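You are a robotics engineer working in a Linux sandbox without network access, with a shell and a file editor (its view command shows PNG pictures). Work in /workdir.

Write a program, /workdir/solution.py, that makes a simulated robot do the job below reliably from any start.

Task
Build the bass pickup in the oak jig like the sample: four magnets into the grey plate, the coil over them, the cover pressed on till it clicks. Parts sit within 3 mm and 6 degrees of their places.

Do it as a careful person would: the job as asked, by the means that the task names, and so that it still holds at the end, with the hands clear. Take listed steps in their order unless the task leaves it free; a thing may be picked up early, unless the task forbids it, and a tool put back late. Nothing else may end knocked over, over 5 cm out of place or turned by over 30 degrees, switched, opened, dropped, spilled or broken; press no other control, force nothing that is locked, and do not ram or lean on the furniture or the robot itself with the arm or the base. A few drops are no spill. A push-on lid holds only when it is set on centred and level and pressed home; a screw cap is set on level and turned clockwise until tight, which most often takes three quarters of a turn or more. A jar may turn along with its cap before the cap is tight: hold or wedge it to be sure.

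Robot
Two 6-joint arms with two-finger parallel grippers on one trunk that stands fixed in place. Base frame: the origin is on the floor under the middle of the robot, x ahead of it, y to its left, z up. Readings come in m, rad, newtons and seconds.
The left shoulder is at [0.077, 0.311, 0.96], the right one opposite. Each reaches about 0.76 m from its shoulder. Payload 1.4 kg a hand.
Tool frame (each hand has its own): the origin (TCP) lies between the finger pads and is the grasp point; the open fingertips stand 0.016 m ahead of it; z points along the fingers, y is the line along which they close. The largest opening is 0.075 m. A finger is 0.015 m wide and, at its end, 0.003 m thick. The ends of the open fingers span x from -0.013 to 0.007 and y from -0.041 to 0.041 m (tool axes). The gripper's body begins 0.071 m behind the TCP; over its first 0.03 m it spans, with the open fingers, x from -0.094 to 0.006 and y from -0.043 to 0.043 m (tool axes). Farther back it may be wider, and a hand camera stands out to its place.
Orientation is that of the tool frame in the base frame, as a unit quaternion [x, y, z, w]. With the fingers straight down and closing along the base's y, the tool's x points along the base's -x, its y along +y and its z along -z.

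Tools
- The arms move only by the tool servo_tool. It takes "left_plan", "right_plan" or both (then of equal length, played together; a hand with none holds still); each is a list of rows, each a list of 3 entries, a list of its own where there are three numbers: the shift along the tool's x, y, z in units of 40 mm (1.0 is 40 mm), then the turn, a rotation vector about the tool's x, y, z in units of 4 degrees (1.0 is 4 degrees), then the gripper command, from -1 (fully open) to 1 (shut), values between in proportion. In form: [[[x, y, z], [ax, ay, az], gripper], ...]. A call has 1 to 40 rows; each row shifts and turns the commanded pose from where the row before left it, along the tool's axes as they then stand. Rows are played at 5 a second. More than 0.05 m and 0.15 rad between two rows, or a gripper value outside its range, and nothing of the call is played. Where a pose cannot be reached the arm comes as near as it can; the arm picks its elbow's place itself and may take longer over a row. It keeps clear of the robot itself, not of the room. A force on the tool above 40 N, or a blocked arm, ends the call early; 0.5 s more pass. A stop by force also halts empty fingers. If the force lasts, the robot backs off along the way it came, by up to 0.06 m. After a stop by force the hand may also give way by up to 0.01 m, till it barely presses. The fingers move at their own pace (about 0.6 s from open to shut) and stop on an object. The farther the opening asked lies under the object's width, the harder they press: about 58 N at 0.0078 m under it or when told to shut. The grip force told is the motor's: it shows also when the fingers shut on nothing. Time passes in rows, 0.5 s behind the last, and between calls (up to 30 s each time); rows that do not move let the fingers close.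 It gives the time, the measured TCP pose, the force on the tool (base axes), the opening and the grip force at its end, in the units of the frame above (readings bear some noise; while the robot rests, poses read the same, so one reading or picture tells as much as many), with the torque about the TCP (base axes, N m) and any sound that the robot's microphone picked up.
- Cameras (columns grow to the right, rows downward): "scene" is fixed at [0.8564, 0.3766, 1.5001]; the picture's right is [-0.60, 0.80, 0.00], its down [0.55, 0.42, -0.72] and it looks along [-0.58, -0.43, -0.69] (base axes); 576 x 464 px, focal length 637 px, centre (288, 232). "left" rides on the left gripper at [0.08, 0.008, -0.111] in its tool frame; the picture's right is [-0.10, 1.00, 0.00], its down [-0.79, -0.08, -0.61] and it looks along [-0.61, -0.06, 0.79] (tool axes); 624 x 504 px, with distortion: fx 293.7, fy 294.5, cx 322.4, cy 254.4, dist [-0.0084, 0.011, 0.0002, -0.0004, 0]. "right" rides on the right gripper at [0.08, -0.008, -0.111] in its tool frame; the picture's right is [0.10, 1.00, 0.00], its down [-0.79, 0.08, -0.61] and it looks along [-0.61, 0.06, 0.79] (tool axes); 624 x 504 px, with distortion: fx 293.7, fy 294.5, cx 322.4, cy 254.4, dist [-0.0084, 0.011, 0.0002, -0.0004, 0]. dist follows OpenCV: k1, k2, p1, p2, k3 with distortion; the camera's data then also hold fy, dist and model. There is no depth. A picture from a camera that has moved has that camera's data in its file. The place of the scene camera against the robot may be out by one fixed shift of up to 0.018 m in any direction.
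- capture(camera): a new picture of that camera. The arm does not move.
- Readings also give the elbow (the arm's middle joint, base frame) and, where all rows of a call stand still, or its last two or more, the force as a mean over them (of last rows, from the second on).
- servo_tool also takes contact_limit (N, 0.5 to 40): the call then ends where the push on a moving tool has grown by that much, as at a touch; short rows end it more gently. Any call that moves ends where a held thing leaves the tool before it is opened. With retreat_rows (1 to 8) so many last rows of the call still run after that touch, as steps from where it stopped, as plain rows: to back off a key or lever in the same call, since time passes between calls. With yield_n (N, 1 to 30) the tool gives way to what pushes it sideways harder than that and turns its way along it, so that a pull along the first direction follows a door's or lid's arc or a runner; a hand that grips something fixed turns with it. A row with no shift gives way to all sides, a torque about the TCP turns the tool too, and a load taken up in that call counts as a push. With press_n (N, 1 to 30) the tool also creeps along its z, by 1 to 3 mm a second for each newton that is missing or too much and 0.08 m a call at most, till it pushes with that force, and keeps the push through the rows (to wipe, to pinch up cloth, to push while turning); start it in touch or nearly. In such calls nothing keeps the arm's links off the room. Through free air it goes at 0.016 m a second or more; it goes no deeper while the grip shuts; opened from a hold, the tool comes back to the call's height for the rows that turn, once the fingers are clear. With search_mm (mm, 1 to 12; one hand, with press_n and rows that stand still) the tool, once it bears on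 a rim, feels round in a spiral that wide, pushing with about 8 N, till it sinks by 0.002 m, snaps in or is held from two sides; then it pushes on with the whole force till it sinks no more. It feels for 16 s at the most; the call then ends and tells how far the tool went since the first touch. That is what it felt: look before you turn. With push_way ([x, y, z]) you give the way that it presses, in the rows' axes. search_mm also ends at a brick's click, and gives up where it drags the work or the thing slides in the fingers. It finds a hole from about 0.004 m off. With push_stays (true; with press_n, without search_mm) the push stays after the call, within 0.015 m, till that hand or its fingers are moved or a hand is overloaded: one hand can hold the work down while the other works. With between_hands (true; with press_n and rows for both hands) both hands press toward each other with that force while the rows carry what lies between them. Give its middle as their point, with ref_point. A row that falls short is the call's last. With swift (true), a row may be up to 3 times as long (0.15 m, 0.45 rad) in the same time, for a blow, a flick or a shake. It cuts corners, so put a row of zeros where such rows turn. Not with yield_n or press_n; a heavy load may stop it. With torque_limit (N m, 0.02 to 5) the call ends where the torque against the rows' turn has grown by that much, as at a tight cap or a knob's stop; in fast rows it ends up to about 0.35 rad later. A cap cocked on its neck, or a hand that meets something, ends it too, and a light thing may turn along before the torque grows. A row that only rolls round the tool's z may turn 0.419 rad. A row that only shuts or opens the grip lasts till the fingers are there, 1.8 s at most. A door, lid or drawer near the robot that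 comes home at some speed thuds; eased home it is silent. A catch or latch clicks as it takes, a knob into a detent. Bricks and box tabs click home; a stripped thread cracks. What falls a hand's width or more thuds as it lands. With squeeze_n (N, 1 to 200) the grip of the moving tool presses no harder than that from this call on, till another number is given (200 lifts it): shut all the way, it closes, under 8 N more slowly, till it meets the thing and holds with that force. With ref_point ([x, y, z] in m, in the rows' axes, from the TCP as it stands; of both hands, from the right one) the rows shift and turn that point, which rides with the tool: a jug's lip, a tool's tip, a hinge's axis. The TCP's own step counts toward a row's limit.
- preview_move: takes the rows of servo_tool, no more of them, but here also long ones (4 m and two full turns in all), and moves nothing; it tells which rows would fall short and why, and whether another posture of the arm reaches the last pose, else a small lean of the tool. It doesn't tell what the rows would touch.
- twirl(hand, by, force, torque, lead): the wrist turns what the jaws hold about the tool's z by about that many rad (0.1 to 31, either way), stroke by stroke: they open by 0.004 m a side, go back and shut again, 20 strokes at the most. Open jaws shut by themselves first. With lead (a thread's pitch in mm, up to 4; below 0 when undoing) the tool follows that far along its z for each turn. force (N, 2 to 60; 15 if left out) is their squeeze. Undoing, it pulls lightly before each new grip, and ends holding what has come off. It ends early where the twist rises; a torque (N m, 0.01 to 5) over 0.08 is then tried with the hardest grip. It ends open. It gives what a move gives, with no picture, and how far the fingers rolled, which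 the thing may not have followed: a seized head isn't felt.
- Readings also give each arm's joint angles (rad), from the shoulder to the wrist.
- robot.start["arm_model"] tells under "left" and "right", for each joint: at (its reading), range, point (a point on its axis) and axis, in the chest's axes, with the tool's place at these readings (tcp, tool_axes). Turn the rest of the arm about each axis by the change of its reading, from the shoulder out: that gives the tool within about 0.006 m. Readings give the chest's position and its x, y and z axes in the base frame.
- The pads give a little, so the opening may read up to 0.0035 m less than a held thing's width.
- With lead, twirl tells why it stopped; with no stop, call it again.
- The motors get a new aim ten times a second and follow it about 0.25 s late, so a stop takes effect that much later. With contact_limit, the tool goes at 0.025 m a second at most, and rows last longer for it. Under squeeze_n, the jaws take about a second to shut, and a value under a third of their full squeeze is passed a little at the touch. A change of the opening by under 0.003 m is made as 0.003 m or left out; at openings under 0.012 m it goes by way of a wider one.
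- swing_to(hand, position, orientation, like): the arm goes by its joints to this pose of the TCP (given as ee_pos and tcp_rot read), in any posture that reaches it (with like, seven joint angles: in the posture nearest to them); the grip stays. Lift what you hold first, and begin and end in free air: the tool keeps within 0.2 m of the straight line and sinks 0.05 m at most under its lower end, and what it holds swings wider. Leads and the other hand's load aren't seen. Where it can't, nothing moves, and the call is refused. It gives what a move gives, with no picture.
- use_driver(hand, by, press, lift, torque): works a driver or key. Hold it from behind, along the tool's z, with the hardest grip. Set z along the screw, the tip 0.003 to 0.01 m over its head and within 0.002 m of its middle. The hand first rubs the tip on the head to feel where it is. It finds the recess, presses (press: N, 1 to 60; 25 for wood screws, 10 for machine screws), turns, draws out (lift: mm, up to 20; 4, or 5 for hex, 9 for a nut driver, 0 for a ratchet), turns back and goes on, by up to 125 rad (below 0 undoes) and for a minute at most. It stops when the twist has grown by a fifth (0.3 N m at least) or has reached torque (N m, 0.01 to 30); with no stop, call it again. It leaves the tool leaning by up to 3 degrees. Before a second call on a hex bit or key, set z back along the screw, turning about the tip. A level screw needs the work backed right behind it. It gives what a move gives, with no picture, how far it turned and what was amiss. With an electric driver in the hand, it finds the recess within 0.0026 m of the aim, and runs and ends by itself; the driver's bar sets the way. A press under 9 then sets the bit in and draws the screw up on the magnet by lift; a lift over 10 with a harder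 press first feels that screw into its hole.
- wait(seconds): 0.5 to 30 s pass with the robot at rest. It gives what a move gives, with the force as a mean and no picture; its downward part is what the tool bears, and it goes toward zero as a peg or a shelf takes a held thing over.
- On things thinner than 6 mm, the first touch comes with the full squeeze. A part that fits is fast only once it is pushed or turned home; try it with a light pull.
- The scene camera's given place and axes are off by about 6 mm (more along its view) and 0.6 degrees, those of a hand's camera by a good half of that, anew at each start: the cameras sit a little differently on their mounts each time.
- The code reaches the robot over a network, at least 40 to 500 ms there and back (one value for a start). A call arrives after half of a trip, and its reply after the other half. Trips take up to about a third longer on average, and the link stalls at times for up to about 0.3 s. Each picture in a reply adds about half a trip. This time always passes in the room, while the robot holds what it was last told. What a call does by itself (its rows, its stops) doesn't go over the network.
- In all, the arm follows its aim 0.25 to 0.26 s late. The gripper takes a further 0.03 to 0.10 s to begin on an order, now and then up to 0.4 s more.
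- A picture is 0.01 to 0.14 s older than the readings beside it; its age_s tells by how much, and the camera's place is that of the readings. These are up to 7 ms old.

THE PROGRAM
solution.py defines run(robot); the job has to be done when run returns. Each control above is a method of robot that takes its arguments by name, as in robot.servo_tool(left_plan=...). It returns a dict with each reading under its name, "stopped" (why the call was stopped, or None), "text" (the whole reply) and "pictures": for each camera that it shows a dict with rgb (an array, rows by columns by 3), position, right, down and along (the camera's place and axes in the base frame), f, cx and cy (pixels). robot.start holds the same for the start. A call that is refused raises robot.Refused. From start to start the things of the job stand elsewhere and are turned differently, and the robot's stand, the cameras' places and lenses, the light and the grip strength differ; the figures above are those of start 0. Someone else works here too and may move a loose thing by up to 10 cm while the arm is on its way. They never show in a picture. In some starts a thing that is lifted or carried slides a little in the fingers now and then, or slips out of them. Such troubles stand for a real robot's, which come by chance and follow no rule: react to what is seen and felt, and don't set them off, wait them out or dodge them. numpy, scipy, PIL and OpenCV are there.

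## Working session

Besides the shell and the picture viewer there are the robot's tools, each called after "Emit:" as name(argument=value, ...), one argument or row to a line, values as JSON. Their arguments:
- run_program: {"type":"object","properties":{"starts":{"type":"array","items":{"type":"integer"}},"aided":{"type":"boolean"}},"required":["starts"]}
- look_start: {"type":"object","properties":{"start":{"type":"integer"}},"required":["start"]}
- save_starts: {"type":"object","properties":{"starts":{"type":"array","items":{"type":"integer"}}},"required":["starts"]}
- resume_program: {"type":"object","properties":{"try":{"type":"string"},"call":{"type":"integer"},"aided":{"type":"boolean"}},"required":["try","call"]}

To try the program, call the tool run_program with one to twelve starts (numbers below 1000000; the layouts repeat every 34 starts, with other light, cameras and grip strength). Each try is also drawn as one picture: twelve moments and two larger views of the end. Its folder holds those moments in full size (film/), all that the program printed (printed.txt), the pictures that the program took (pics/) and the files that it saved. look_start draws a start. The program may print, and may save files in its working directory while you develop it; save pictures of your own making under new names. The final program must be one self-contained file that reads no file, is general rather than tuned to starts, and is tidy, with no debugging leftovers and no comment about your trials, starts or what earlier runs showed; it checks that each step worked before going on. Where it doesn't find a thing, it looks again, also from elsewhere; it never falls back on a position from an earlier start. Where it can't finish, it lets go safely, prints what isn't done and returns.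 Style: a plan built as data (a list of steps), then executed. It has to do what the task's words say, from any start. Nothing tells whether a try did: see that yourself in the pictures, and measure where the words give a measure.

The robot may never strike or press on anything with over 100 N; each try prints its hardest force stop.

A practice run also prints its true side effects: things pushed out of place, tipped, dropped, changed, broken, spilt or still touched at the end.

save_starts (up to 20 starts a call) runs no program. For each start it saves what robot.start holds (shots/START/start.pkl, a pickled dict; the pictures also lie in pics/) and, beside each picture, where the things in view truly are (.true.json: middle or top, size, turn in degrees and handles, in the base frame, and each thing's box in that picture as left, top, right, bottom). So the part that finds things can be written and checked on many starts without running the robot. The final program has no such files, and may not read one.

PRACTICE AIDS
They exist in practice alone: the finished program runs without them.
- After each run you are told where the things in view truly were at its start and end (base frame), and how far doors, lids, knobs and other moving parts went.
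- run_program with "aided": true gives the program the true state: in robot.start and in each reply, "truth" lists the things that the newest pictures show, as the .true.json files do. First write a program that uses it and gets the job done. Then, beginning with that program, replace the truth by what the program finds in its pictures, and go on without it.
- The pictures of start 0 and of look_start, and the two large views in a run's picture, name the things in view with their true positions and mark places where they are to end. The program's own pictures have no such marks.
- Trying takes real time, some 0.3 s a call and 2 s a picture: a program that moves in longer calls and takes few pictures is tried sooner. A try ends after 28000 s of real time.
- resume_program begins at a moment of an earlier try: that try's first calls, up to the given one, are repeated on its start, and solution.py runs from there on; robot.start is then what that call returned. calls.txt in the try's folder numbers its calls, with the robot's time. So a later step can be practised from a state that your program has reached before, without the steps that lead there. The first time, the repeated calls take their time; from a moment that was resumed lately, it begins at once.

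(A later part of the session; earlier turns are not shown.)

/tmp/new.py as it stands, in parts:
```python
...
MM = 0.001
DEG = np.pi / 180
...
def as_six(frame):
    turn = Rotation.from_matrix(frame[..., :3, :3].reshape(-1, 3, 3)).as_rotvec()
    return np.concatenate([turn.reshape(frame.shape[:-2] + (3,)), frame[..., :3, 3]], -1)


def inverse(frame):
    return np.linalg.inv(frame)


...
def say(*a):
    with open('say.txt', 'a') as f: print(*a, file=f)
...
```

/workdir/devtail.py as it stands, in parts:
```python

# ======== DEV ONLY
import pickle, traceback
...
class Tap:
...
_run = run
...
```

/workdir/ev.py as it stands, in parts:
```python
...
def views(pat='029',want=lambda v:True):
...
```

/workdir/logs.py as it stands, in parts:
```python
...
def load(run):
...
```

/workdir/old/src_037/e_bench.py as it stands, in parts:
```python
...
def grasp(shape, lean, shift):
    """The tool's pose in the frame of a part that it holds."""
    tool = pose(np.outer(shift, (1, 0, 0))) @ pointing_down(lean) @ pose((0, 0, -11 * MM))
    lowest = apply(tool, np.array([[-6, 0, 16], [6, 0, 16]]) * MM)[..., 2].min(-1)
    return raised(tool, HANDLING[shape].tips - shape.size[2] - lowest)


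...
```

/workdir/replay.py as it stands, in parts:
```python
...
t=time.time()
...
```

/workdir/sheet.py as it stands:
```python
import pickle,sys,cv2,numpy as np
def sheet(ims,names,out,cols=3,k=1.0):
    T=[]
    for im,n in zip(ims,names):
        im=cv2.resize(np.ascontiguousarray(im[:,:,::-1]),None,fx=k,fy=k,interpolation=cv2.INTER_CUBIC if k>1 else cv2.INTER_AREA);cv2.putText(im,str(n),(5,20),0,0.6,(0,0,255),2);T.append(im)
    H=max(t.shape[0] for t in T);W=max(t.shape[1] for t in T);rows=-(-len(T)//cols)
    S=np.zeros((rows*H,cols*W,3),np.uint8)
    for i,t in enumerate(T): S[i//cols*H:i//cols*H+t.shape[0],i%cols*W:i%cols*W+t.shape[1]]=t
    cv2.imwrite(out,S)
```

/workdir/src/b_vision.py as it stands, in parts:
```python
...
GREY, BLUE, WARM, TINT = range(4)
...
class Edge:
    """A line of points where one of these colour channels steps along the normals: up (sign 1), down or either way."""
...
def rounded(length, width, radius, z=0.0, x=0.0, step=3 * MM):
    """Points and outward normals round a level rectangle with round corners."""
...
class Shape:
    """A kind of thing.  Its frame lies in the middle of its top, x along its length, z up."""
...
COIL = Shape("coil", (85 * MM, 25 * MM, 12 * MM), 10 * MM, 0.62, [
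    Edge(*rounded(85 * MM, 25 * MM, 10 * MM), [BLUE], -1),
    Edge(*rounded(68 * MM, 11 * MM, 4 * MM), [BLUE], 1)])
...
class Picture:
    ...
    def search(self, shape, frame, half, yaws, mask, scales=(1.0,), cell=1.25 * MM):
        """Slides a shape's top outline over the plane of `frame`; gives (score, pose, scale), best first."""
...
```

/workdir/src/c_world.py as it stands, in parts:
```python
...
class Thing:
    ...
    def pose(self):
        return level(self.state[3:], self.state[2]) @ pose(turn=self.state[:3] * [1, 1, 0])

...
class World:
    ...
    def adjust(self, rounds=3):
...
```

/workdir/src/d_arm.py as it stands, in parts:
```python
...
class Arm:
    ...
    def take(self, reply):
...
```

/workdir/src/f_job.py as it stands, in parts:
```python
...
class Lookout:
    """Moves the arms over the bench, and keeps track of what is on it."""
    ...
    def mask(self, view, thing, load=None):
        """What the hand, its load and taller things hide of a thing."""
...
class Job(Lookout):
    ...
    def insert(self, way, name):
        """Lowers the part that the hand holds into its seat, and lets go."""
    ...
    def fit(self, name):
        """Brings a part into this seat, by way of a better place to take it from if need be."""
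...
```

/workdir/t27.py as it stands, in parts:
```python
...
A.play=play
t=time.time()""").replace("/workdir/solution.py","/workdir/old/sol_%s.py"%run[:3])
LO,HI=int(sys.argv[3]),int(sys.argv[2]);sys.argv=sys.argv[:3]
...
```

Emit:
run_program(
  starts=[324,342],
  aided=true,
)

```text
start 324: the program ran to its end; ended at 1094 s after 532 calls; force stops 0; side effects: none; picture: runs/047_start324/film.png
truly, at the start (base frame, m): copper coil middle [0.472, 0.182, 0.806], turned -83.0 degrees; rod magnet middle [0.45, -0.054, 0.81], turned -29.0 degrees; rod magnet middle [0.504, 0.106, 0.81], turned -156.0 degrees; rod magnet middle [0.495, -0.054, 0.81], turned 174.0 degrees; rod magnet middle [0.494, -0.099, 0.81], turned 129.0 degrees; black pickup cover middle [0.491, -0.266, 0.808], turned 125.0 degrees; mounted sample pickup middle [0.58, -0.25, 0.814], turned -90.0 degrees
truly, at the end (base frame, m): copper coil middle [0.472, 0.182, 0.806], turned -83.0 degrees; rod magnet middle [0.586, -0.09, 0.826], turned 136.0 degrees; rod magnet middle [0.504, 0.106, 0.81], turned -156.0 degrees; rod magnet middle [0.585, -0.071, 0.826], turned -168.0 degrees; rod magnet middle [0.586, -0.111, 0.827], turned -159.0 degrees; black pickup cover middle [0.491, -0.266, 0.808], turned 125.0 degrees
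truly, parts that move: ink pad lid turns from 0 (shut) to 115 (open) degrees: -0 at the start, -0 to -0 on the way, -0 at the end
Trouble: the magnet is no longer where it was
Trouble: the magnet is no longer where it was
Trouble: the magnet is no longer where it was
Trouble: the magnet does not go in
Trouble: the magnet is no longer where it was
Trouble: the magnet is no longer where it was
Trouble: the magnet is no longer where it was
Trouble: the magnet is no longer where it was
Trouble: the magnet is no longer where it was
Not done: stand a leaning magnet upright; set magnet 4 into the plate; lay the coil over the magnets; set the cover on; centre the cover; press the cover till it clicks

start 342: the program ran to its end; ended at 1214 s after 775 calls; force stops 0; side effects: none; picture: runs/047_start342/film.png
truly, at the start (base frame, m): copper coil middle [0.556, 0.178, 0.806], turned 14.0 degrees; rod magnet middle [0.484, 0.166, 0.81], turned -90.0 degrees; rod magnet middle [0.422, 0.052, 0.81], turned 74.0 degrees; rod magnet middle [0.396, -0.105, 0.81], turned 89.0 degrees; rod magnet middle [0.419, -0.047, 0.81], turned -42.0 degrees; black pickup cover middle [0.413, 0.147, 0.808], turned 40.0 degrees; mounted sample pickup middle [0.53, -0.15, 0.814], turned -90.0 degrees; grey bobbin plate middle [0.535, 0.0, 0.817], turned -90.0 degrees; ink pad lid middle [0.635, -0.065, 0.814], turned to -0.0 degrees (shut 0.0, open 115.0); black ink pad middle [0.637, -0.065, 0.806], turned -90.0 degrees
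truly, at the end (base frame, m): rod magnet middle [0.535, -0.028, 0.826], turned -45.0 degrees; rod magnet middle [0.535, 0.029, 0.826], turned 49.0 degrees; rod magnet middle [0.535, -0.009, 0.826], turned 165.0 degrees; rod magnet middle [0.535, 0.01, 0.826], turned 43.0 degrees; black pickup cover middle [0.535, 0.0, 0.829], turned 90.0 degrees
truly, parts that move: ink pad lid turns from 0 (shut) to 115 (open) degrees: -0 at the start, -0 to -0 on the way, -0 at the end
Trouble: the coil does not go in
Trouble: the coil does not go in
```

```bash
cd /workdir && for s in 324 342; do echo == $s; grep -E '^(COCK|STRAIGHTEN|FIT|TROUBLE|STEP|  fitted|  over seat|  second)|TRUE.*t[1-9]' runs/047_start$s/say.txt | cut -c1-150 | head -90; done
```

```text
== 324
STEP find the jig and the parts
STEP set magnet 1 into the plate
FIT magnet 3 right cost 0.61 -0.12 -0.04 lean -30 yaws 0 21 tilt 0 0 0.0235 0.0235
     TRUE magnet [585, -73, 838] y-169 t1
     TRUE magnet [585, -71, 837] y-169 t1
     TRUE magnet [586, -71, 831] y-169 t1
  over seat 3.6831543029086644 [0.28 0.39 3.68] [0. 0.] 0.5
     TRUE magnet [584, -74, 833] y-169 t1
     TRUE magnet [585, -72, 839] y-169 t1
     TRUE magnet [586, -71, 826] y-169 t1
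  over seat -0.35309532114558007 [ 0.83  0.64 -0.35] [-1.  -0.2] 1.0
  fitted 3 True [28.67 -0.62 16.  ] -0.0
STEP set magnet 2 into the plate
FIT magnet 2 right cost 0.83 -0.12 0.09 lean -40 yaws 0 71 tilt 0 0 0.0235 0.0235
     TRUE magnet [585, -89, 852] y43 t1
     TRUE magnet [587, -90, 837] y45 t1
     TRUE magnet [586, -90, 838] y45 t1
     TRUE magnet [588, -89, 831] y45 t2
  over seat 4.819449793889152 [2.56 1.68 4.82] [0. 0.] 3.1
     TRUE magnet [586, -91, 837] y45 t1
     TRUE magnet [586, -90, 826] y45 t1
  over seat -0.02308131590067486 [ 0.38 -0.09 -0.02] [-0.4  0. ] 0.4
COCK [ 0.75 -0.66  0.  ]
     TRUE magnet [584, -92, 827] y45 t18
  fitted 2 True [ 5.87  3.24 16.  ] -0.0
  fitted 3 True [29.04 -0.57 16.  ] -0.1
STEP stand a leaning magnet upright
STRAIGHTEN 2 [  3.63  -3.24 -21.  ] [-8.61 -9.66  0.  ]
FIT magnet 2 right cost 1.03 0.20 0.06 lean -40 yaws 72 71 tilt -5 0 0.0235 0.0235
  second look
TROUBLE the magnet is no longer where it was
STEP stand a leaning magnet upright
STRAIGHTEN 2 [  3.7   -3.25 -21.  ] [-8.63 -9.82  0.  ]
FIT magnet 2 right cost 1.16 0.29 0.07 lean -40 yaws 72 71 tilt -5 0 0.0235 0.0235
  second look
TROUBLE the magnet is no longer where it was
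STEP stand a leaning magnet upright
STRAIGHTEN 2 [  3.76  -3.29 -21.  ] [-8.73 -9.98  0.  ]
FIT magnet 2 right cost 1.37 0.41 0.08 lean -40 yaws 72 71 tilt -5 0 0.0235 0.0235
  second look
TROUBLE the magnet is no longer where it was
STEP stand a leaning magnet upright
STRAIGHTEN 2 [  3.79  -3.31 -21.  ] [ -8.79 -10.05   0.  ]
FIT magnet 2 right cost 1.88 -0.06 1.41 lean 25 yaws -88 -99 tilt 9 0 0.0235 0.0235
     TRUE magnet [585, -71, 826] y-168 t0 magnet [585, -90, 856] y35 t3 plate [584, -100, 817] y-90 t0
     TRUE magnet [585, -89, 837] y35 t3
     TRUE magnet [588, -87, 832] y35 t3
  over seat 5.107916799687362 [2.63 0.98 5.11] [0. 0.] 2.8
     TRUE magnet [585, -87, 835] y35 t3
     TRUE magnet [586, -89, 837] y35 t3
     TRUE magnet [586, -89, 836] y35 t3
     TRUE magnet [584, -87, 837] y35 t3
     TRUE magnet [585, -87, 831] y35 t3
  over seat 5.019308585776816 [-0.35  0.56  5.02] [-0.4 -0.2] 0.7
     TRUE magnet [583, -89, 833] y35 t3
     TRUE magnet [584, -89, 836] y35 t3
     TRUE magnet [585, -89, 840] y35 t3
     TRUE magnet [585, -88, 837] y35 t3
     TRUE magnet [586, -87, 831] y35 t3
  over seat 4.816140061663088 [0.86 1.42 4.82] [ 0.8 -0.2] 1.7
     TRUE magnet [586, -89, 836] y35 t3
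     TRUE magnet [585, -91, 839] y35 t3
     TRUE magnet [586, -89, 838] y35 t3
     TRUE magnet [585, -90, 834] y35 t3
     TRUE magnet [585, -90, 830] y35 t3
  over seat 3.983930922035528 [ 0.44 -0.55  3.98] [ 1.4 -0.2] 0.7
     TRUE magnet [586, -85, 836] y35 t3
     TRUE magnet [587, -84, 831] y35 t3
  over seat 5.190635055172255 [0.53 2.06 5.19] [-2.   0.2] 2.1
     TRUE magnet [585, -85, 835] y35 t3
     TRUE magnet [585, -87, 834] y35 t3
     TRUE magnet [587, -87, 838] y35 t3
     TRUE magnet [588, -87, 832] y35 t3
  over seat 5.065090539700279 [1.81 0.06 5.07] [-1.6  0.4] 1.8
TROUBLE the magnet does not go in
     TRUE magnet [464, -10, 821] y63 t2
STEP set magnet 2 into the plate
FIT magnet 2 right cost 1.75 -0.12 0.10 lean -40 yaws 0 71 tilt 0 0 0.0235 0.0235
  over seat -0.5283240538490608 [ 0.25 -0.15 -0.53] [0. 0.] 0.3
  fitted 2 True [ 9.91 -0.46 16.  ] 0.0
  fitted 3 True [28.93 -0.25 16.  ] -0.0
STEP set magnet 3 into the plate
FIT magnet 1 right cost 0.82 -0.12 0.08 lean -40 yaws -0 71 tilt 0 0 0.0235 0.0235
  over seat -0.31517590364016357 [ 0.41  0.12 -0.32] [0. 0.] 0.4
COCK [0.97 0.24 0.  ]
     TRUE magnet [586, -111, 827] y-159 t15 magnet [586, -90, 826] y136 t0
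  fitted 1 True [-13.62  -0.54  16.  ] -0.0
  fitted 2 True [ 9.98 -0.43 16.  ] 0.0
  fitted 3 True [28.91 -0.21 16.  ] -0.0
STEP stand a leaning magnet upright
== 342
STEP find the jig and the parts
STEP set magnet 1 into the plate
FIT magnet 3 left cost 0.35 -0.12 -0.09 lean -30 yaws 0 -31 tilt 0 0 0.0235 0.0235
     TRUE magnet [533, 27, 856] y43 t1
     TRUE magnet [535, 29, 836] y43 t1
     TRUE magnet [535, 27, 836] y43 t1
  over seat 0.25948780436968466 [ 0.04 -0.24  0.26] [0. 0.] 0.2
  fitted 3 True [28.18 -0.87 16.  ] 0.0
STEP set magnet 2 into the plate
FIT magnet 2 right cost 0.87 -0.12 -0.07 lean -40 yaws 0 79 tilt 0 0 0.0235 0.0235
  over seat -0.5902777209232379 [ 0.36 -0.73 -0.59] [0. 0.] 0.8
COCK [-0.96 -0.27  0.  ]
  fitted 2 True [ 9.17 -0.51 16.  ] -0.0
  fitted 3 True [28.07 -0.68 16.  ] -0.2
STEP set magnet 3 into the plate
FIT magnet 1 right cost 0.64 -0.12 0.05 lean -35 yaws 0 79 tilt 0 0 0.0235 0.0235
  over seat 4.7572537773052925 [1.88 1.26 4.76] [0. 0.] 2.3
  over seat 0.08761490853825826 [ 0.53 -0.77  0.09] [-0.6  0. ] 0.9
  fitted 1 True [-9.77 -0.47 16.  ] -0.0
  fitted 2 True [ 9.16 -0.43 16.  ] -0.1
  fitted 3 True [28.09 -0.59 16.  ] -0.3
STEP set magnet 4 into the plate
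FIT magnet 0 right cost 1.12 0.56 -0.09 lean -40 yaws 50 79 tilt 0 0 0.0235 0.0235
  second look
     TRUE magnet [534, -29, 850] y-58 t1
  over seat 0.6069787942476479 [ 0.45 -0.53  0.61] [0. 0.] 0.7
COCK [1.   0.07 0.  ]
  fitted 0 True [-28.43   0.04  16.  ] -0.0
  fitted 1 True [-9.7  -0.27 16.  ] 0.0
  fitted 2 True [ 9.25 -0.43 16.  ] -0.1
  fitted 3 True [28.11 -0.53 16.  ] -0.2
STEP lay the coil over the magnets
FIT coil coil left cost 1.54 -0.06 0.55 lean -40 yaws 13 -92 tilt 0 4 0.039 0.039
     TRUE coil [535, 2, 860] y-90 t4
     TRUE coil [537, 0, 852] y-90 t4
     TRUE coil [535, -2, 851] y-91 t4
     TRUE coil [535, -3, 844] y-91 t5
  over seat 17.672246058144157 [-0.39 -0.03 17.67] [0. 0.] 0.5
     TRUE coil [536, -2, 853] y-90 t4
     TRUE coil [533, -2, 844] y-90 t4
     TRUE coil [536, -3, 854] y-90 t4
     TRUE coil [534, -1, 844] y-91 t4
     TRUE coil [536, -3, 851] y-90 t4
     TRUE coil [537, -4, 844] y-90 t5 plate [536, 0, 817] y-90 t0
  over seat 17.872283410653388 [ 2.29 -1.44 17.87] [ 0.  -0.2] 2.8
     TRUE coil [535, -3, 848] y-90 t4
     TRUE coil [535, -2, 850] y-90 t4
  over seat 24.441696817302628 [-0.07  0.3  24.44] [ 0.  -0.2] 0.3
     TRUE coil [536, -2, 854] y-90 t4
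     TRUE coil [534, -2, 848] y-90 t4
     TRUE coil [536, -2, 851] y-90 t4
     TRUE coil [537, -4, 844] y-90 t5 magnet [536, 9, 826] y37 t1
  over seat 17.69893809106382 [ 2.24 -0.63 17.7 ] [ 0.2 -0.4] 2.4
     TRUE coil [535, -4, 851] y-90 t4 magnet [536, 28, 826] y44 t0 magnet [536, 9, 826] y37 t0
     TRUE coil [535, -3, 851] y-90 t4
     TRUE coil [535, -4, 843] y-90 t4 magnet [536, -10, 826] y167 t0 magnet [536, 28, 826] y44 t1 plate [536, 0, 817] y-90 t0
  over seat 17.264292883747256 [ 0.38 -0.6  17.26] [ 0.2 -0.4] 0.7
     TRUE coil [534, -1, 847] y-90 t4 magnet [536, 28, 826] y44 t0
     TRUE coil [535, -3, 853] y-90 t4
     TRUE coil [534, -2, 852] y-90 t4
     TRUE coil [535, -3, 852] y-91 t4
     TRUE coil [537, -4, 844] y-91 t5
  over seat 17.871925803671086 [ 2.08 -1.29 17.87] [-0.2 -0.6] 2.6
TROUBLE the coil does not go in
STEP lay the coil over the magnets
FIT coil coil left cost 1.50 -0.06 0.58 lean -40 yaws -60 -91 tilt 0 4 0.039 0.039
     TRUE coil [534, 0, 863] y-90 t4
     TRUE coil [537, -1, 855] y-90 t4
     TRUE coil [536, -1, 851] y-90 t4
     TRUE coil [535, -1, 851] y-90 t4
     TRUE coil [535, -1, 848] y-90 t4
     TRUE coil [537, -3, 857] y-90 t4
     TRUE coil [536, -4, 844] y-90 t5
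  over seat 17.17743372304864 [ 0.72 -1.73 17.18] [0. 0.] 1.9
     TRUE coil [534, -2, 845] y-90 t4
     TRUE coil [535, -1, 849] y-90 t4
     TRUE coil [536, -2, 845] y-90 t4
  over seat 18.101265014383305 [ 0.28 -0.33 18.1 ] [0. 0.] 0.5
     TRUE coil [534, -1, 848] y-90 t4
     TRUE coil [536, -2, 852] y-90 t4
     TRUE coil [537, -3, 843] y-90 t5 magnet [536, 28, 826] y44 t1 plate [536, 0, 817] y-90 t0
  over seat 16.688325327943343 [ 1.47 -0.79 16.69] [ 0.2 -0.2] 1.8
     TRUE coil [536, -1, 852] y-90 t4 magnet [536, 28, 826] y44 t0
     TRUE coil [536, -2, 852] y-90 t4
  over seat 25.45642793223285 [ 0.24  0.43 25.46] [ 0.2 -0.2] 0.5
     TRUE coil [537, -2, 853] y-90 t4
     TRUE coil [534, -2, 849] y-90 t4
     TRUE coil [534, -1, 848] y-90 t4
     TRUE coil [535, -2, 849] y-90 t4
     TRUE coil [536, -1, 852] y-90 t4
```

```bash
cd /workdir && awk '/^FIT coil/{n++} n==1' runs/047_start342/say.txt | cut -c1-190 | head -75; grep -E '^(FIT coil|  seat|  over seat|TROUBLE)' runs/047_start342/say.txt | tail -24 | cut -c1-130
```

```text
FIT coil coil left cost 1.54 -0.06 0.55 lean -40 yaws 13 -92 tilt 0 4 0.039 0.039
   #210 t=437.2 servo r 23  [0.2219, -0.4697, 1.0029] F [4.3, -0.7, 1.4] op 0.02 0.0 
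   #211 t=438.1 swing r 0  [0.2205, -0.4699, 1.0018] F [3.1, -1.6, 1.4] op 0.02 0.0 
   #212 t=443.7 servo l 24  [0.5195, 0.1528, 0.8874] F [-6.6, 4.5, 0.0] op 0.02 0.1 
   #213 capture left
       jig seen 0.51 found 0.95 ok dc -12.2 [-8.8 -7.2 -1.5  0.3  0.6  2. ] [ 89.1 545.4  -6.2]
       coil seen 1.00 found 0.99 ok dc 3.3 [ 0.   2.2 -0.1  0.2 -0.2 -1.3] [ 12.8 568.8 171.4]
       magnet seen 1.00 found 0.67 ok dc 4.4 [ 0.  -0.1 -0.  -0.  -0.2  0.3] [ 89.  544.8 -34.6]
       magnet seen 1.00 found 0.83 ok dc 3.3 [ 0.1 -0.1 -0.   0.1  0.   0.2] [ 89.1 545.5 -15.9]
       magnet seen 1.00 found 0.88 ok dc 3.1 [ 0.  -0.1 -0.   0.3 -0.1  0.1] [ 89. 546.   3.]
       magnet seen 1.00 found 0.83 ok dc 4.2 [ 0.1 -0.1 -0.  -0.  -0.1  0.2] [ 88.8 546.4  21.9]
   #214 t=447.2 servo l 10  [0.3734, 0.1342, 0.8929] F [3.7, -2.5, -0.2] op 0.02 0.0 
   #215 capture left
       jig seen 0.28 found 1.00 ok dc -3.4 [-13.8 -13.8   5.9   0.6   0.1  -1.3] [ 89.1 545.4  -6.2]
       cover seen 1.00 found 0.89 ok dc 0.7 [-2.3  1.   0.7 -0.   0.3 -0.1] [ 39.3 424.8 142.5]
       magnet seen 1.00 found 0.75 ok dc 3.3 [-0.1 -0.1 -0.  -0.2  0.   0.4] [ 88.8 546.3  22. ]
   #216 t=454.4 servo l 30  [0.551, 0.1776, 0.8402] F [-2.0, 1.3, 0.9] op 0.0389 0.1 
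   #217 capture left
       coil seen 1.00 found 0.91 ok dc -3.3 [ 3.7  6.3 -3.2  0.2 -0.8 -0.5] [ 12.9 568.4 171.6]
   #218 t=456.0 servo l 2  [0.5483, 0.18, 0.8431] F [3.4, -1.5, -3.2] op 0.0389 0.1 
   #219 t=458.1 servo l 7  [0.5512, 0.1773, 0.8252] F [0.2, 0.4, 1.9] op 0.0389 0.0 
   #220 capture left
       coil seen 1.00 found 0.93 ok dc -4.8 [-2.2 -1.1 -1.2  0.2 -1.2 -0.6] [ 12.9 568.  172. ]
  aim [ 0.59  0.31 -0.84] 0.5900000000000001 [ 3.72 18.24  2.24 -6.22  7.07  3.07]
   #221 t=459.7 servo l 2  [0.5492, 0.1813, 0.8301] F [0.3, -0.8, -4.0] op 0.0389 0.1 
   #222 t=461.8 servo l 7  [0.5512, 0.1775, 0.8119] F [-0.2, 1.2, 2.1] op 0.0389 0.1 
   #223 capture left
       coil seen 1.00 found 0.85 ok dc -5.9 [-0.6  3.   0.3  1.7 -0.1 -0. ] [ 13.  568.  172.1]
  aim [1.43 0.52 0.09] 1.4300000000000002 [ 3.83 17.29  2.66 -5.59  6.56  3.03]
   #224 t=463.1 swing l 0  [0.5513, 0.178, 0.8121] F [-0.3, 0.1, -0.7] op 0.0389 0.0 
   #225 t=465.0 servo l 5  [0.5513, 0.178, 0.812] F [-0.7, 1.8, -0.1] op 0.0235 51.2 
  seat [-0.76 -0.99 -1.98 -0.94 -0.53  0.41]
   #226 t=467.2 servo l 7  [0.5468, 0.1802, 0.8398] F [-4.0, 0.8, -3.2] op 0.0235 51.1 
   #227 t=472.0 servo l 20  [0.5351, 0.0113, 0.8708] F [-5.4, 1.7, -0.7] op 0.0235 50.9 
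   #228 capture left
     TRUE coil [535, 2, 860] y-90 t4
       jig seen 0.56 found 0.93 ok dc 7.3 [-47.2  -1.5   3.    2.2  -0.3   1. ] [ 89.1 545.2  -5.8]
       magnet seen 1.00 found 0.75 ok dc 3.0 [ 0.  -0.2 -0.  -0.1  0.   0.1] [ 88.8 546.1  22.4]
   #229 t=473.5 servo l 2  [0.535, 0.0128, 0.8736] F [-3.7, 0.6, 0.3] op 0.0235 51.7 
   #230 t=475.6 servo l 7  [0.5367, 0.0098, 0.8626] F [6.1, -1.8, -0.3] op 0.0235 50.9 
   #231 capture left
     TRUE coil [537, 0, 852] y-90 t4
       jig seen 0.55 found 0.92 ok dc -9.8 [-38.   -1.7   0.7   1.3   0.1   0.7] [ 89.1 545.3  -6. ]
       magnet seen 0.46 found 0.73 ok dc 8.0 [-0.   0.   0.   0.4  0.5 -0.9] [ 88.8 546.3  22. ]
  aim [1.12 2.85 1.29] 2.85 [  4.43 -14.4    4.5   -6.06   6.76   3.29]
   #232 t=477.2 servo l 2  [0.5363, 0.0113, 0.8747] F [-1.5, 0.7, 0.1] op 0.0235 50.9 
   #233 t=479.3 servo l 7  [0.5355, 0.0074, 0.8622] F [6.8, -1.8, 0.2] op 0.0235 50.6 
   #234 capture left
     TRUE coil [535, -2, 851] y-91 t4
       jig seen 0.56 found 0.91 ok dc -2.5 [-40.    0.1   0.9   1.   -0.4   1.4] [ 89.1 545.4  -6.3]
       magnet seen 0.75 found 0.67 ok dc 1.2 [ 0.  -0.1  0.  -0.   0.1  0.3] [ 88.8 546.4  21.8]
  aim [-0.19  0.38  1.18] 0.38 [  6.5  -11.78   3.51  -8.15   3.28   5.33]
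   #235 t=481.0 servo l 2  [0.5351, 0.0074, 0.8592] F [6.7, -2.4, -0.3] op 0.0235 50.8 
    sink 1.3 lag -2.0
   #236 t=482.1 servo l 2  [0.5354, 0.0071, 0.8587] F [6.4, -1.9, 0.0] op 0.0235 50.9 
    sink 2.6 lag -1.0
   #237 t=483.2 servo l 2  [0.5355, 0.007, 0.8587] F [4.6, -2.1, 0.0] op 0.0235 51.5 
    sink 3.9 lag 0.2
   #238 t=484.3 servo l 2  [0.5349, 0.0073, 0.8554] F [-1.3, 1.2, -1.4] op 0.0235 51.0 
    sink 5.2 lag -1.0
   #239 t=485.4 servo l 2  [0.5351, 0.0074, 0.8549] F [1.1, -1.1, -0.2] op 0.0235 51.1 
    sink 6.5 lag -0.3
   #240 t=486.5 servo l 2  [0.5353, 0.007, 0.8547] F [6.0, -0.8, 1.0] op 0.0235 50.6 
    sink 7.8 lag 0.4
   #241 t=487.6 servo l 2  [0.5354, 0.007, 0.8542] F [5.8, -1.6, 1.0] op 0.0235 51.2 
    sink 9.1 lag 1.3
   #242 t=488.8 servo l 2  [0.5353, 0.0067, 0.8542] F [2.6, -0.2, 0.1] op 0.0235 50.8 
    sink 10.4 lag 2.6
   #243 capture left
     TRUE coil [535, -3, 844] y-91 t5
       jig seen 0.55 found 0.84 ok dc -10.3 [-33.8  -2.3   3.8   2.3  -0.7   0.7] [ 89.1 545.5  -6.4]
  over seat 17.672246058144157 [-0.39 -0.03 17.67] [0. 0.] 0.5
   #244 t=490.2 swing l 0  [0.5349, 0.0074, 0.8538] F [0.3, -0.4, -0.8] op 0.0235 50.8 
   #245 t=492.3 servo l 7  [0.5329, 0.0098, 0.8591] F [-2.9, 1.6, -2.0] op 0.0235 51.1 
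   #246 t=493.4 servo l 2  [0.5333, 0.0126, 0.8685] F [-14.1, 4.6, -2.8] op 0.0235 50.8 
  over seat 17.69893809106382 [ 2.24 -0.63 17.7 ] [ 0.2 -0.4] 2.4
  over seat 17.264292883747256 [ 0.38 -0.6  17.26] [ 0.2 -0.4] 0.7
  over seat 17.871925803671086 [ 2.08 -1.29 17.87] [-0.2 -0.6] 2.6
TROUBLE the coil does not go in
FIT coil coil left cost 1.50 -0.06 0.58 lean -40 yaws -60 -91 tilt 0 4 0.039 0.039
  seat [ 1.91 -1.91 -1.44  0.43 -0.44  0.09]
  over seat 17.17743372304864 [ 0.72 -1.73 17.18] [0. 0.] 1.9
  over seat 18.101265014383305 [ 0.28 -0.33 18.1 ] [0. 0.] 0.5
  over seat 16.688325327943343 [ 1.47 -0.79 16.69] [ 0.2 -0.2] 1.8
  over seat 25.45642793223285 [ 0.24  0.43 25.46] [ 0.2 -0.2] 0.5
  over seat 18.603102546287108 [ 1.75 -0.89 18.6 ] [ 0.2 -0.2] 2.0
  over seat 26.167453947523455 [ 0.83 -0.44 26.17] [ 0.2 -0.2] 1.0
TROUBLE the coil does not go in
FIT coil coil right cost 1.67 -0.03 0.72 lean -35 yaws 120 88 tilt 0 -4 0.039 0.039
  seat [-2.02 -2.99  4.44  1.33 -0.53 -0.16]
  over seat 14.365618625586773 [ 1.32 -0.67 14.37] [0. 0.] 1.6
  over seat 25.313686550588578 [-0.16  0.25 25.31] [0. 0.] 0.4
  over seat 21.58385690966752 [-0.37 -0.09 21.58] [0.  0.2] 0.4
  over seat 2.8750221972504986 [1.98 1.1  2.88] [0.2 0.4] 2.4
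  seat [-0.68 -1.12 -1.53  0.73  0.56  1.1 ]
  over seat 11.09851636557968 [ 0.87  0.35 11.1 ] [0. 0.] 1.1
  over seat 2.2091500075726023 [1.6  1.67 2.21] [0.4 0.2] 2.4
  over seat 1.8365229876943778 [0.51 1.95 1.84] [0.4 0.2] 2.0
  over seat 2.024936125963661 [-0.23 -1.21  2.02] [0.4 0.2] 1.2
```

```bash
cd /workdir && cat logs.py; cat t45.py | head -30; cat inhand.py | head -40
```

```text
import pickle,os
def load(run):
    d='/workdir/runs/'+run
    if os.path.exists(d+'/log.pkl'): return pickle.load(open(d+'/log.pkl','rb'))
    L=[]
    with open(d+'/log.stream','rb') as f:
        try:
            while True: L.append(pickle.load(f))
        except (EOFError,pickle.UnpicklingError): pass
    return L[0],L[1:]
import sys,glob,re,numpy as np
np.set_printoptions(precision=1,suppress=True,linewidth=200)
off=[];ret=[]
for pre in sys.argv[1:]:
  for d in sorted(glob.glob('runs/%s_*'%pre)):
    L=open(d+'/say.txt').read().split('\n');part=''
    for i,l in enumerate(L):
        if l.startswith('FIT'): part=l.split()[1]
        m=re.search(r'fitted (\d) \w+ \[ *(\S+) +(\S+)',l)
        if m and part=='magnet': off.append((np.hypot(float(m.group(2))-(int(m.group(1))-1.5)*19,float(m.group(3))),d[-3:]))
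        if l.startswith('  over seat') and ' swing ' in L[i+1] and re.search(r'servo \w 7 ',L[i+2]):
            p=[np.array(eval(re.search(r'\[[^]]*\]',L[i+k]).group(0)))*1000 for k in (1,2)]
            ret.append(np.r_[np.hypot(*(p[1]-p[0])[:2]),(p[1]-p[0])[2]])
o=np.array([x[0] for x in off]);print('offset pct 50/90/99/max',np.percentile(o,[50,90,99,100]),len(o),sorted(off)[-4:])
if ret: r=np.array(ret);print('retreat n',len(r),'lateral',np.percentile(r[:,0],[50,75,90,100]),'up',np.percentile(r[:,1],[0,10,25,50,90]))
import pickle,re,sys
from sheet import sheet
ims=[];names=[]
for run,k in (('029_start141',0),('029_start136',0),('029_start156',0),('029_start159',1),('029_start166',1)):
    T=open(f'runs/{run}/say.txt').read().split('\nFIT magnet')[k+1].split('\nSTEP')[0]
    lean=re.search(r'lean (\S+)',T).group(1);cur=None;idx=[]
    for l in T.split('\n'):
        m=re.match(r'   #(\d+) capture',l)
        if m: cur=int(m.group(1))
        if l.startswith('  load'): idx.append(cur)
    st,L=pickle.load(open(f'runs/{run}/log.pkl','rb'))
    for i in (idx[0],idx[1],idx[2],idx[3],idx[-1]):
        h=list(L[i-1][2]['pictures'])[0];c=322 if h=='right' else 322
        ims.append(L[i-1][2]['pictures'][h]['rgb'][205:275,c-35:c+35]);names.append('%s %s %d'%(run[-3:],lean,i))
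sheet(ims,names,'view/a.png',5,3.2)
```

```bash
cd /workdir && cat sheet.py | head -20 && cat replay.py && python3 - <<'P'
import logs,numpy as np
from sheet import sheet
st,L=logs.load('047_start342')
idx=[223,228,234,243]
sheet([L[i-1][2]['pictures']['left']['rgb'][90:370,170:480] for i in idx],[str(i) for i in idx],'view/a.png',2,2.4)
for i in idx:
    print(i,[(t['name'],np.round(np.array(t['centre'])*1000,1).tolist(),t['yaw'],t['tilt']) for t in L[i-1][2]['truth'] if 'coil' in t['name'] or 'plate' in t['name']])
P
```

```text
import pickle,sys,cv2,numpy as np
def sheet(ims,names,out,cols=3,k=1.0):
    T=[]
    for im,n in zip(ims,names):
        im=cv2.resize(np.ascontiguousarray(im[:,:,::-1]),None,fx=k,fy=k,interpolation=cv2.INTER_CUBIC if k>1 else cv2.INTER_AREA);cv2.putText(im,str(n),(5,20),0,0.6,(0,0,255),2);T.append(im)
    H=max(t.shape[0] for t in T);W=max(t.shape[1] for t in T);rows=-(-len(T)//cols)
    S=np.zeros((rows*H,cols*W,3),np.uint8)
    for i,t in enumerate(T): S[i//cols*H:i//cols*H+t.shape[0],i%cols*W:i%cols*W+t.shape[1]]=t
    cv2.imwrite(out,S)
import sys,pickle,os,time,runpy
run=sys.argv[1];sys.path.insert(0,'/workdir');from logs import load;st,L=load(run)
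class End(BaseException): pass
class Fake:
    class Refused(Exception): pass
    start=st;i=0
    def __getattr__(s,name):
        def call(**kw):
            if s.i>=len(L) or (len(sys.argv)>2 and s.i>=int(sys.argv[2])): raise End('log ends')
            n,k,r=L[s.i];s.i+=1
            if n!=name: raise End(f'diverged at {s.i}: {n} vs {name}')
            if isinstance(r,str): raise s.Refused(r)
            return r
        return call
RP='/workdir/rp'+os.environ.get('RP','');os.makedirs(RP,exist_ok=True);os.chdir(RP)
if os.path.exists('say.txt'): os.remove('say.txt')
G={'__name__':'sol'};exec(compile(open('/workdir/solution.py').read(),'/workdir/solution.py','exec'),G)
JOBS=[]
_i=G['Job'].__init__
def init(s,r): _i(s,r);JOBS.append(s)
G['Job'].__init__=init
ALLV=[];LAST=[];_ob=G["Lookout"].observe
def ob(s,*a,**k):
    v=_ob(s,*a,**k);LAST.append(v);del LAST[:-6]
    if os.environ.get("FROM"): ALLV.append((s.robot._r.i,v))
    return v
G["Lookout"].observe=ob
t=time.time()
try: G['_run'](G['Tap'](Fake()))
except End as e: print(e)
except G['Trouble'] as e: print('Trouble',e)
print('cpu',round(time.time()-t,1));job=JOBS[0]
if len(sys.argv)>3: globals().update({k:v for k,v in G.items() if not k.startswith('__')});exec(open('/workdir/'+sys.argv[3]).read())
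223 [('copper coil', [556.0, 178.0, 806.0], 14.0, 0), ('grey bobbin plate', [536.0, 0.0, 817.0], -90.0, 0), ('dull control plate', [910.0, 300.0, 801.0], -85.0, 0)]
228 [('copper coil', [535.0, 2.0, 860.0], -90.0, 4), ('grey bobbin plate', [536.0, 0.0, 817.0], -90.0, 0)]
234 [('copper coil', [535.0, -2.0, 851.0], -91.0, 4), ('grey bobbin plate', [536.0, 0.0, 817.0], -90.0, 0)]
243 [('copper coil', [535.0, -3.0, 844.0], -91.0, 5), ('grey bobbin plate', [536.0, 0.0, 817.0], -90.0, 0)]
```

View /workdir/view/a.png

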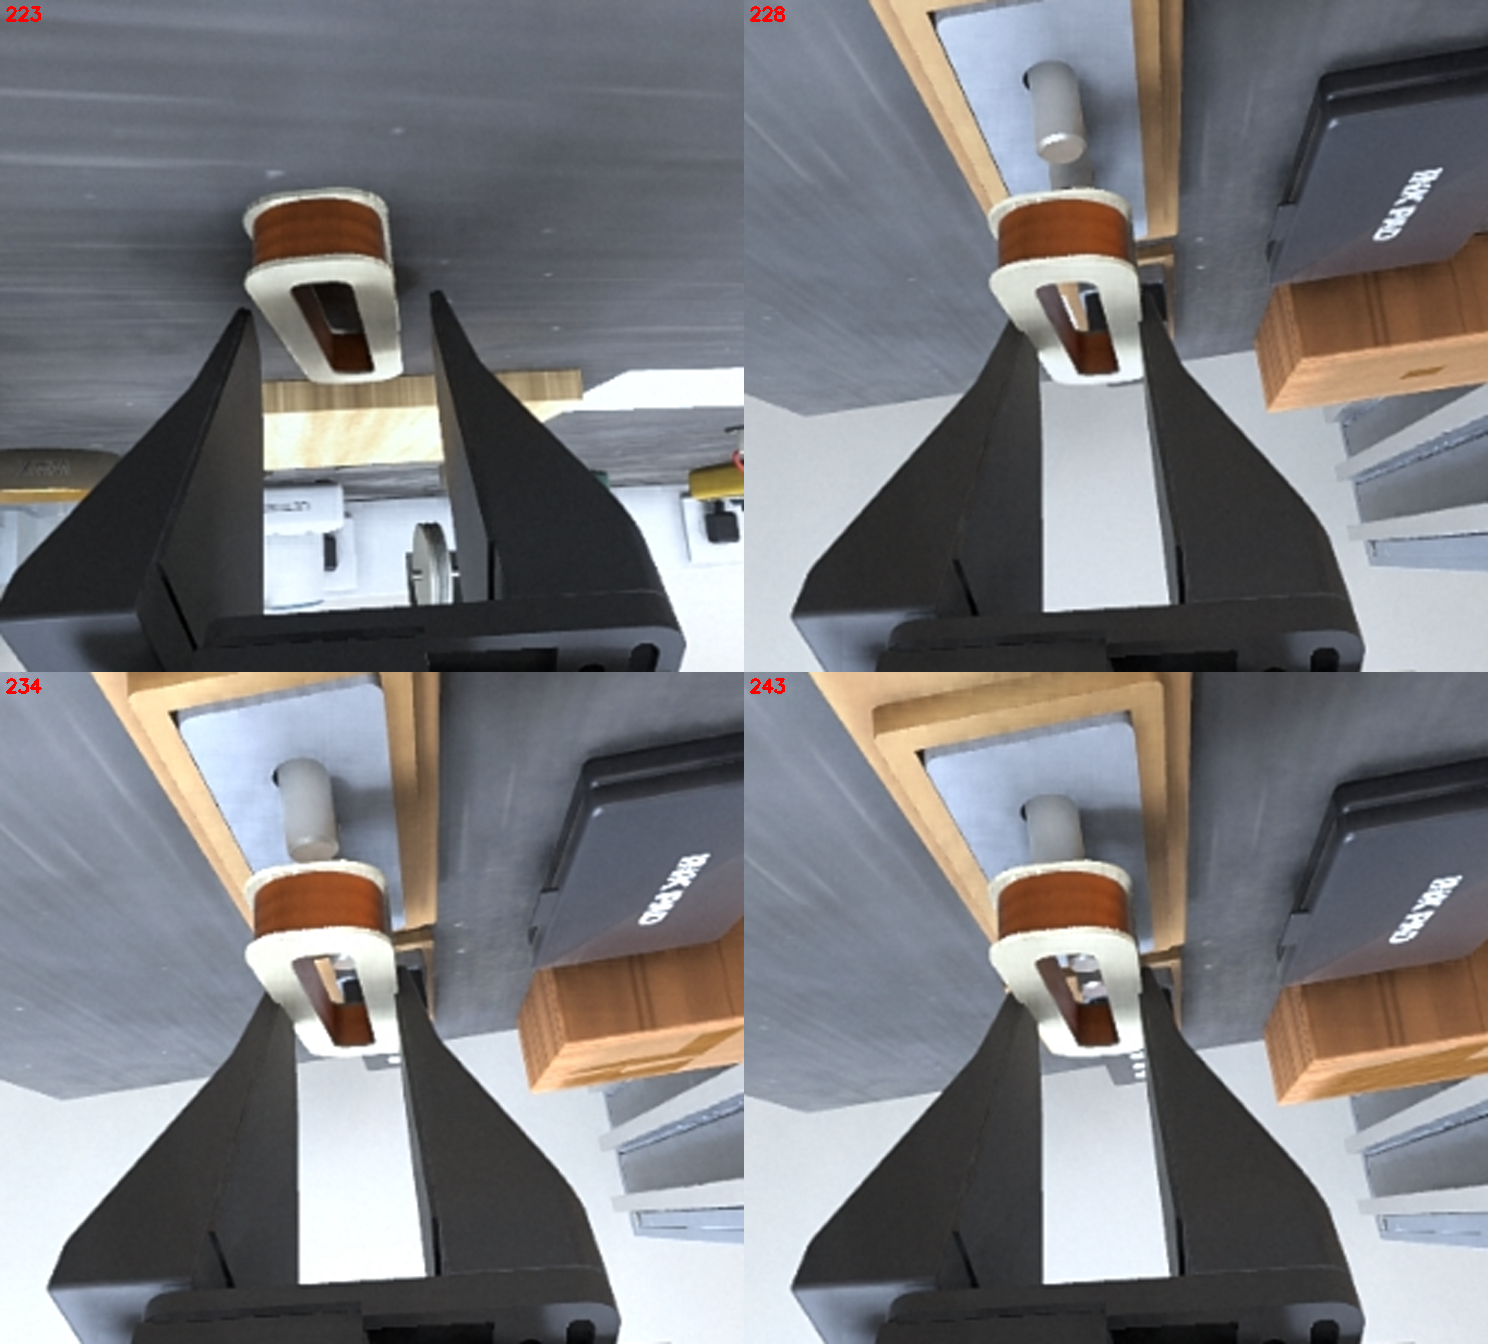

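```bash
cd /workdir && ls runs | cut -c1-3 | uniq -c | tail -14 | tr '\n' ' ' && cat > t46.py <<'E'
import sys,glob,re,os,pickle,numpy as np,logs
np.set_printoptions(precision=1,suppress=True,linewidth=200)
rows=[]
for pre in sys.argv[1:]:
  for d in sorted(glob.glob('runs/%s_*'%pre)):
    if not os.path.exists(d+'/log.stream') or not os.path.exists(d+'/say.txt'): continue
    st,L=logs.load(d[5:])
    if 'truth' not in st: continue
    plate=None;cur=None;state=None
    for l in open(d+'/say.txt'):
        m=re.match(r'   #(\d+) capture',l)
        if m:
            cur=L[int(m.group(1))-1][2].get('truth',[])
            for t in cur:
                if t['name']=='grey bobbin plate': plate=t
        if l.startswith('FIT'):
            w=l.split();state=dict(run=d[5:],part=w[1],name=w[2],hand=w[3],lean=float(re.search(r'lean (\S+)',l).group(1)),yaw=float(re.search(r'yaws \S+ (\S+)',l).group(1)),tilt=float(re.search(r'tilt \S+ (\S+)',l).group(1)),phase=0,errs=[],tries=0,fin=[]);rows.append(state)
        if l.startswith(('STEP','relay')): state=None
        if not state: continue
        if l.startswith('  seat'): state['phase']=1
        if l.startswith('  over seat'):
            state['phase']=2;state['tries']+=1;state['last']=float(l.split()[2])
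        if state['phase']==1 and l.startswith('  aim'):
            est=np.array([float(x) for x in re.search(r'\[([^]]*)\]',l).group(1).split()])
            ts=[t for t in cur if state['part'] in t['name'] and 'sample' not in t['name'] and t['centre'][2]>0.832]
            if ts and plate:
                t=ts[0];a=np.radians(plate['yaw']);u=np.array([np.cos(a),np.sin(a)]);o=(np.array(t['centre'][:2])-plate['centre'][:2])*1000
                if state['part']=='magnet': o=o-u*(np.round((o@u+28.5)/19)*19-28.5)
                y=np.radians(state['yaw']);R=np.array([[np.cos(y),np.sin(y)],[-np.sin(y),np.cos(y)]])
                state['errs'].append(R@(o-est[:2]))
pickle.dump(rows,open('t46.pkl','wb'))
for part in ('magnet','coil','cover'):
    for lo,hi in ((-41,-37),(-37,-27),(-27,-12),(-12,41)):
        R=[r for r in rows if r['part']==part and r['errs'] and lo<r['lean']<hi]
        if R:
            E=np.array([np.mean(r['errs'],0) for r in R]);T=np.array([r['tries'] for r in R])
            print(part,lo,hi,'n',len(R),'mean',E.mean(0),'sd',E.std(0),'max',np.abs(E).max(0),'tries %.2f'%T.mean(),np.bincount(T))
E
python3 t46.py 036 037 040 042 043 045 047
```

```text
      7 034       7 035       8 036       8 037       3 038       4 039       8 040       8 041       8 042       8 043       8 044       1 045       1 046       2 047 magnet -41 -37 n 39 mean [ 0.3 -0.1] sd [0.5 0.4] max [1.4 0.8] tries 1.23 [ 0 31  7  1]
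magnet -37 -27 n 32 mean [ 0.1 -0.1] sd [0.7 0.3] max [2.  0.8] tries 1.59 [ 0 21  6  3  1  1]
magnet -27 -12 n 14 mean [ 0.2 -0.1] sd [0.7 0.5] max [1.2 1. ] tries 1.29 [ 0 10  4]
magnet -12 41 n 89 mean [0.  0.1] sd [0.9 0.4] max [2.2 0.9] tries 1.63 [ 0 58 22  4  2  0  1  1  0  0  1]
coil -41 -37 n 11 mean [1.2 0.2] sd [0.8 0.5] max [2.6 0.9] tries 2.45 [0 6 1 1 1 0 2]
coil -37 -27 n 9 mean [ 0.5 -0.3] sd [0.7 0.5] max [1.6 1. ] tries 1.44 [0 7 1 0 1]
coil -27 -12 n 5 mean [-0.1  0.1] sd [0.9 0.4] max [1.5 0.6] tries 2.20 [0 2 1 1 1]
coil -12 41 n 18 mean [-0.3  0.1] sd [1.  0.5] max [2.1 1.1] tries 1.33 [ 0 13  4  1]
cover -41 -37 n 12 mean [0.7 0.1] sd [0.7 0.6] max [1.9 1.1] tries 3.50 [0 6 2 0 1 0 0 0 1 0 2]
cover -37 -27 n 3 mean [ 0.3 -0.2] sd [0.7 0.2] max [1.3 0.6] tries 1.00 [0 3]
cover -27 -12 n 10 mean [0.2 0.1] sd [0.6 0.6] max [1.2 1.2] tries 1.10 [0 9 1]
cover -12 41 n 21 mean [-0.1 -0.2] sd [0.9 0.8] max [2.1 1.8] tries 1.33 [ 0 17  2  1  1]
```

```bash
cd /workdir && nproc && cat > t47.py <<'E'
# replays a run up to the coil's pick; refits the coil's sightings with other flange thicknesses
import sys,os,pickle,copy
sys.path.insert(0,'/workdir');from logs import load
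run=sys.argv[1];st,L=load(run)
class End(BaseException): pass
class Fake:
    class Refused(Exception): pass
    start=st;i=0
    def __getattr__(s,name):
        def call(**kw):
            if s.i>=len(L): raise End('log ends')
            n,k,r=L[s.i];s.i+=1
            if n!=name: raise End(f'diverged at {s.i}')
            if isinstance(r,str): raise s.Refused(r)
            return r
        return call
D='/tmp/t47_'+run;os.makedirs(D,exist_ok=True);os.chdir(D)
src=open('/workdir/old/sol_%s.py'%run[:3]).read().split('# ======== DEV')[0]+open('/workdir/devtail.py').read()
exec(compile(src,'sol','exec'))
say=lambda *a:None
_forget=Lookout.forget
def forget(self,thing):
    if thing.shape is COIL:
        f=sys._getframe(1).f_locals;arm,way=f['arm'],f['way']
        W=self.world;views=[v for v in W.views if thing in v.sightings];last=W.views[-1]
        out=[]
        for t in (0,0.6,1.0,1.4):
            t*=MM
            S=Shape('coil',COIL.size,COIL.corner,0.62,[Edge(*rounded(85*MM,25*MM,10*MM),[BLUE],-1,(0,99)),Edge(*rounded(85*MM,25*MM,10*MM,-t),[BLUE],-1,(-99,0)),
               Edge(*rounded(68*MM,11*MM,4*MM),[BLUE],1,(-99,0)),Edge(*rounded(68*MM,11*MM,4*MM,-t),[BLUE],1,(0,99))]) if t else COIL
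            for rep in range(2):
              fo=[]
              for v in views:
                s=v.picture.fit(S,inverse(v.camera)@thing.pose,COIL.doubt,self.mask(v,thing));fo.append(s.found)
                vague=s.slope*[0.02,0.006,0.002,0.1*MM,0.1*MM,0.5*MM];so=np.linalg.inv(np.linalg.cholesky(np.eye(6)+vague@vague.T))
                v.sightings[thing]=replace(s,slope=so@s.slope,misfit=so@s.misfit)
              W.adjust(5)
            arm.stray=np.zeros(6)
            slip=as_six(way.grasp@inverse(arm.tool)@thing.pose@way.take.turn)
            out.append((t*1000,W.cost,np.mean(fo[-3:]),slip[3]*1000,slip[5]*1000))
        o=np.array(out)
        print(run,'lean %3.0f'%(np.arcsin(way.grasp[2,0])/DEG),'dcost',(o[1:,1]-o[0,1]).round(0),'found',o[:,2],'dalong',o[1:,3]-o[0,3],'dz',o[1:,4]-o[0,4]);raise End()
    _forget(self,thing)
Lookout.forget=forget
try: _run(Tap(Fake()))
except End as e:
    if str(e): print(run,e)
E
ls old | tr '\n' ' '; ls runs | grep -E '^(042|043|047_start342)' | OMP_NUM_THREADS=1 OPENBLAS_NUM_THREADS=1 xargs -P 4 -n 1 python3 t47.py 2>&1 | sort -k3 -g | tail -20
```

```text
2
f_job_022.py sol_029.py sol_031.py sol_032.py sol_033.py sol_034.py sol_035.py sol_036.py sol_037.py sol_038.py sol_039.py sol_040.py sol_041.py sol_042.py sol_044_final.py sol_045.py sol_047.py src_037 src_042 src_044 Traceback (most recent call last):
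Traceback (most recent call last):
Traceback (most recent call last):
Traceback (most recent call last):
Traceback (most recent call last):
Traceback (most recent call last):
Traceback (most recent call last):
Traceback (most recent call last):
Traceback (most recent call last):
Traceback (most recent call last):
Traceback (most recent call last):
Traceback (most recent call last):
FileNotFoundError: [Errno 2] No such file or directory: '/workdir/old/sol_043.py'
FileNotFoundError: [Errno 2] No such file or directory: '/workdir/old/sol_043.py'
FileNotFoundError: [Errno 2] No such file or directory: '/workdir/old/sol_043.py'
FileNotFoundError: [Errno 2] No such file or directory: '/workdir/old/sol_043.py'
FileNotFoundError: [Errno 2] No such file or directory: '/workdir/old/sol_043.py'
FileNotFoundError: [Errno 2] No such file or directory: '/workdir/old/sol_043.py'
FileNotFoundError: [Errno 2] No such file or directory: '/workdir/old/sol_043.py'
FileNotFoundError: [Errno 2] No such file or directory: '/workdir/old/sol_043.py'
```

```bash
cd /workdir && cp old/sol_042.py old/sol_043.py; ls runs | grep -E '^(040|042|043|047_start342)' | OMP_NUM_THREADS=1 OPENBLAS_NUM_THREADS=1 timeout 570 xargs -P 2 -n 1 python3 t47.py > a.txt 2>&1; grep -v '^ ' a.txt | sort -k3 -g | tail -30
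```

```text
AttributeError: 'Shape' object has no attribute 'doubt'
AttributeError: 'Shape' object has no attribute 'doubt'
AttributeError: 'Shape' object has no attribute 'doubt'
AttributeError: 'Shape' object has no attribute 'doubt'
AttributeError: 'Shape' object has no attribute 'doubt'
AttributeError: 'Shape' object has no attribute 'doubt'
AttributeError: 'Shape' object has no attribute 'doubt'
AttributeError: 'Shape' object has no attribute 'doubt'
AttributeError: 'Shape' object has no attribute 'doubt'
AttributeError: 'Shape' object has no attribute 'doubt'
Traceback (most recent call last):
Traceback (most recent call last):
Traceback (most recent call last):
Traceback (most recent call last):
Traceback (most recent call last):
Traceback (most recent call last):
Traceback (most recent call last):
Traceback (most recent call last):
Traceback (most recent call last):
Traceback (most recent call last):
Traceback (most recent call last):
Traceback (most recent call last):
Traceback (most recent call last):
Traceback (most recent call last):
Traceback (most recent call last):
Traceback (most recent call last):
Traceback (most recent call last):
a coil is no longer where it was
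a cover is no longer where it was
the magnet does not go in
```

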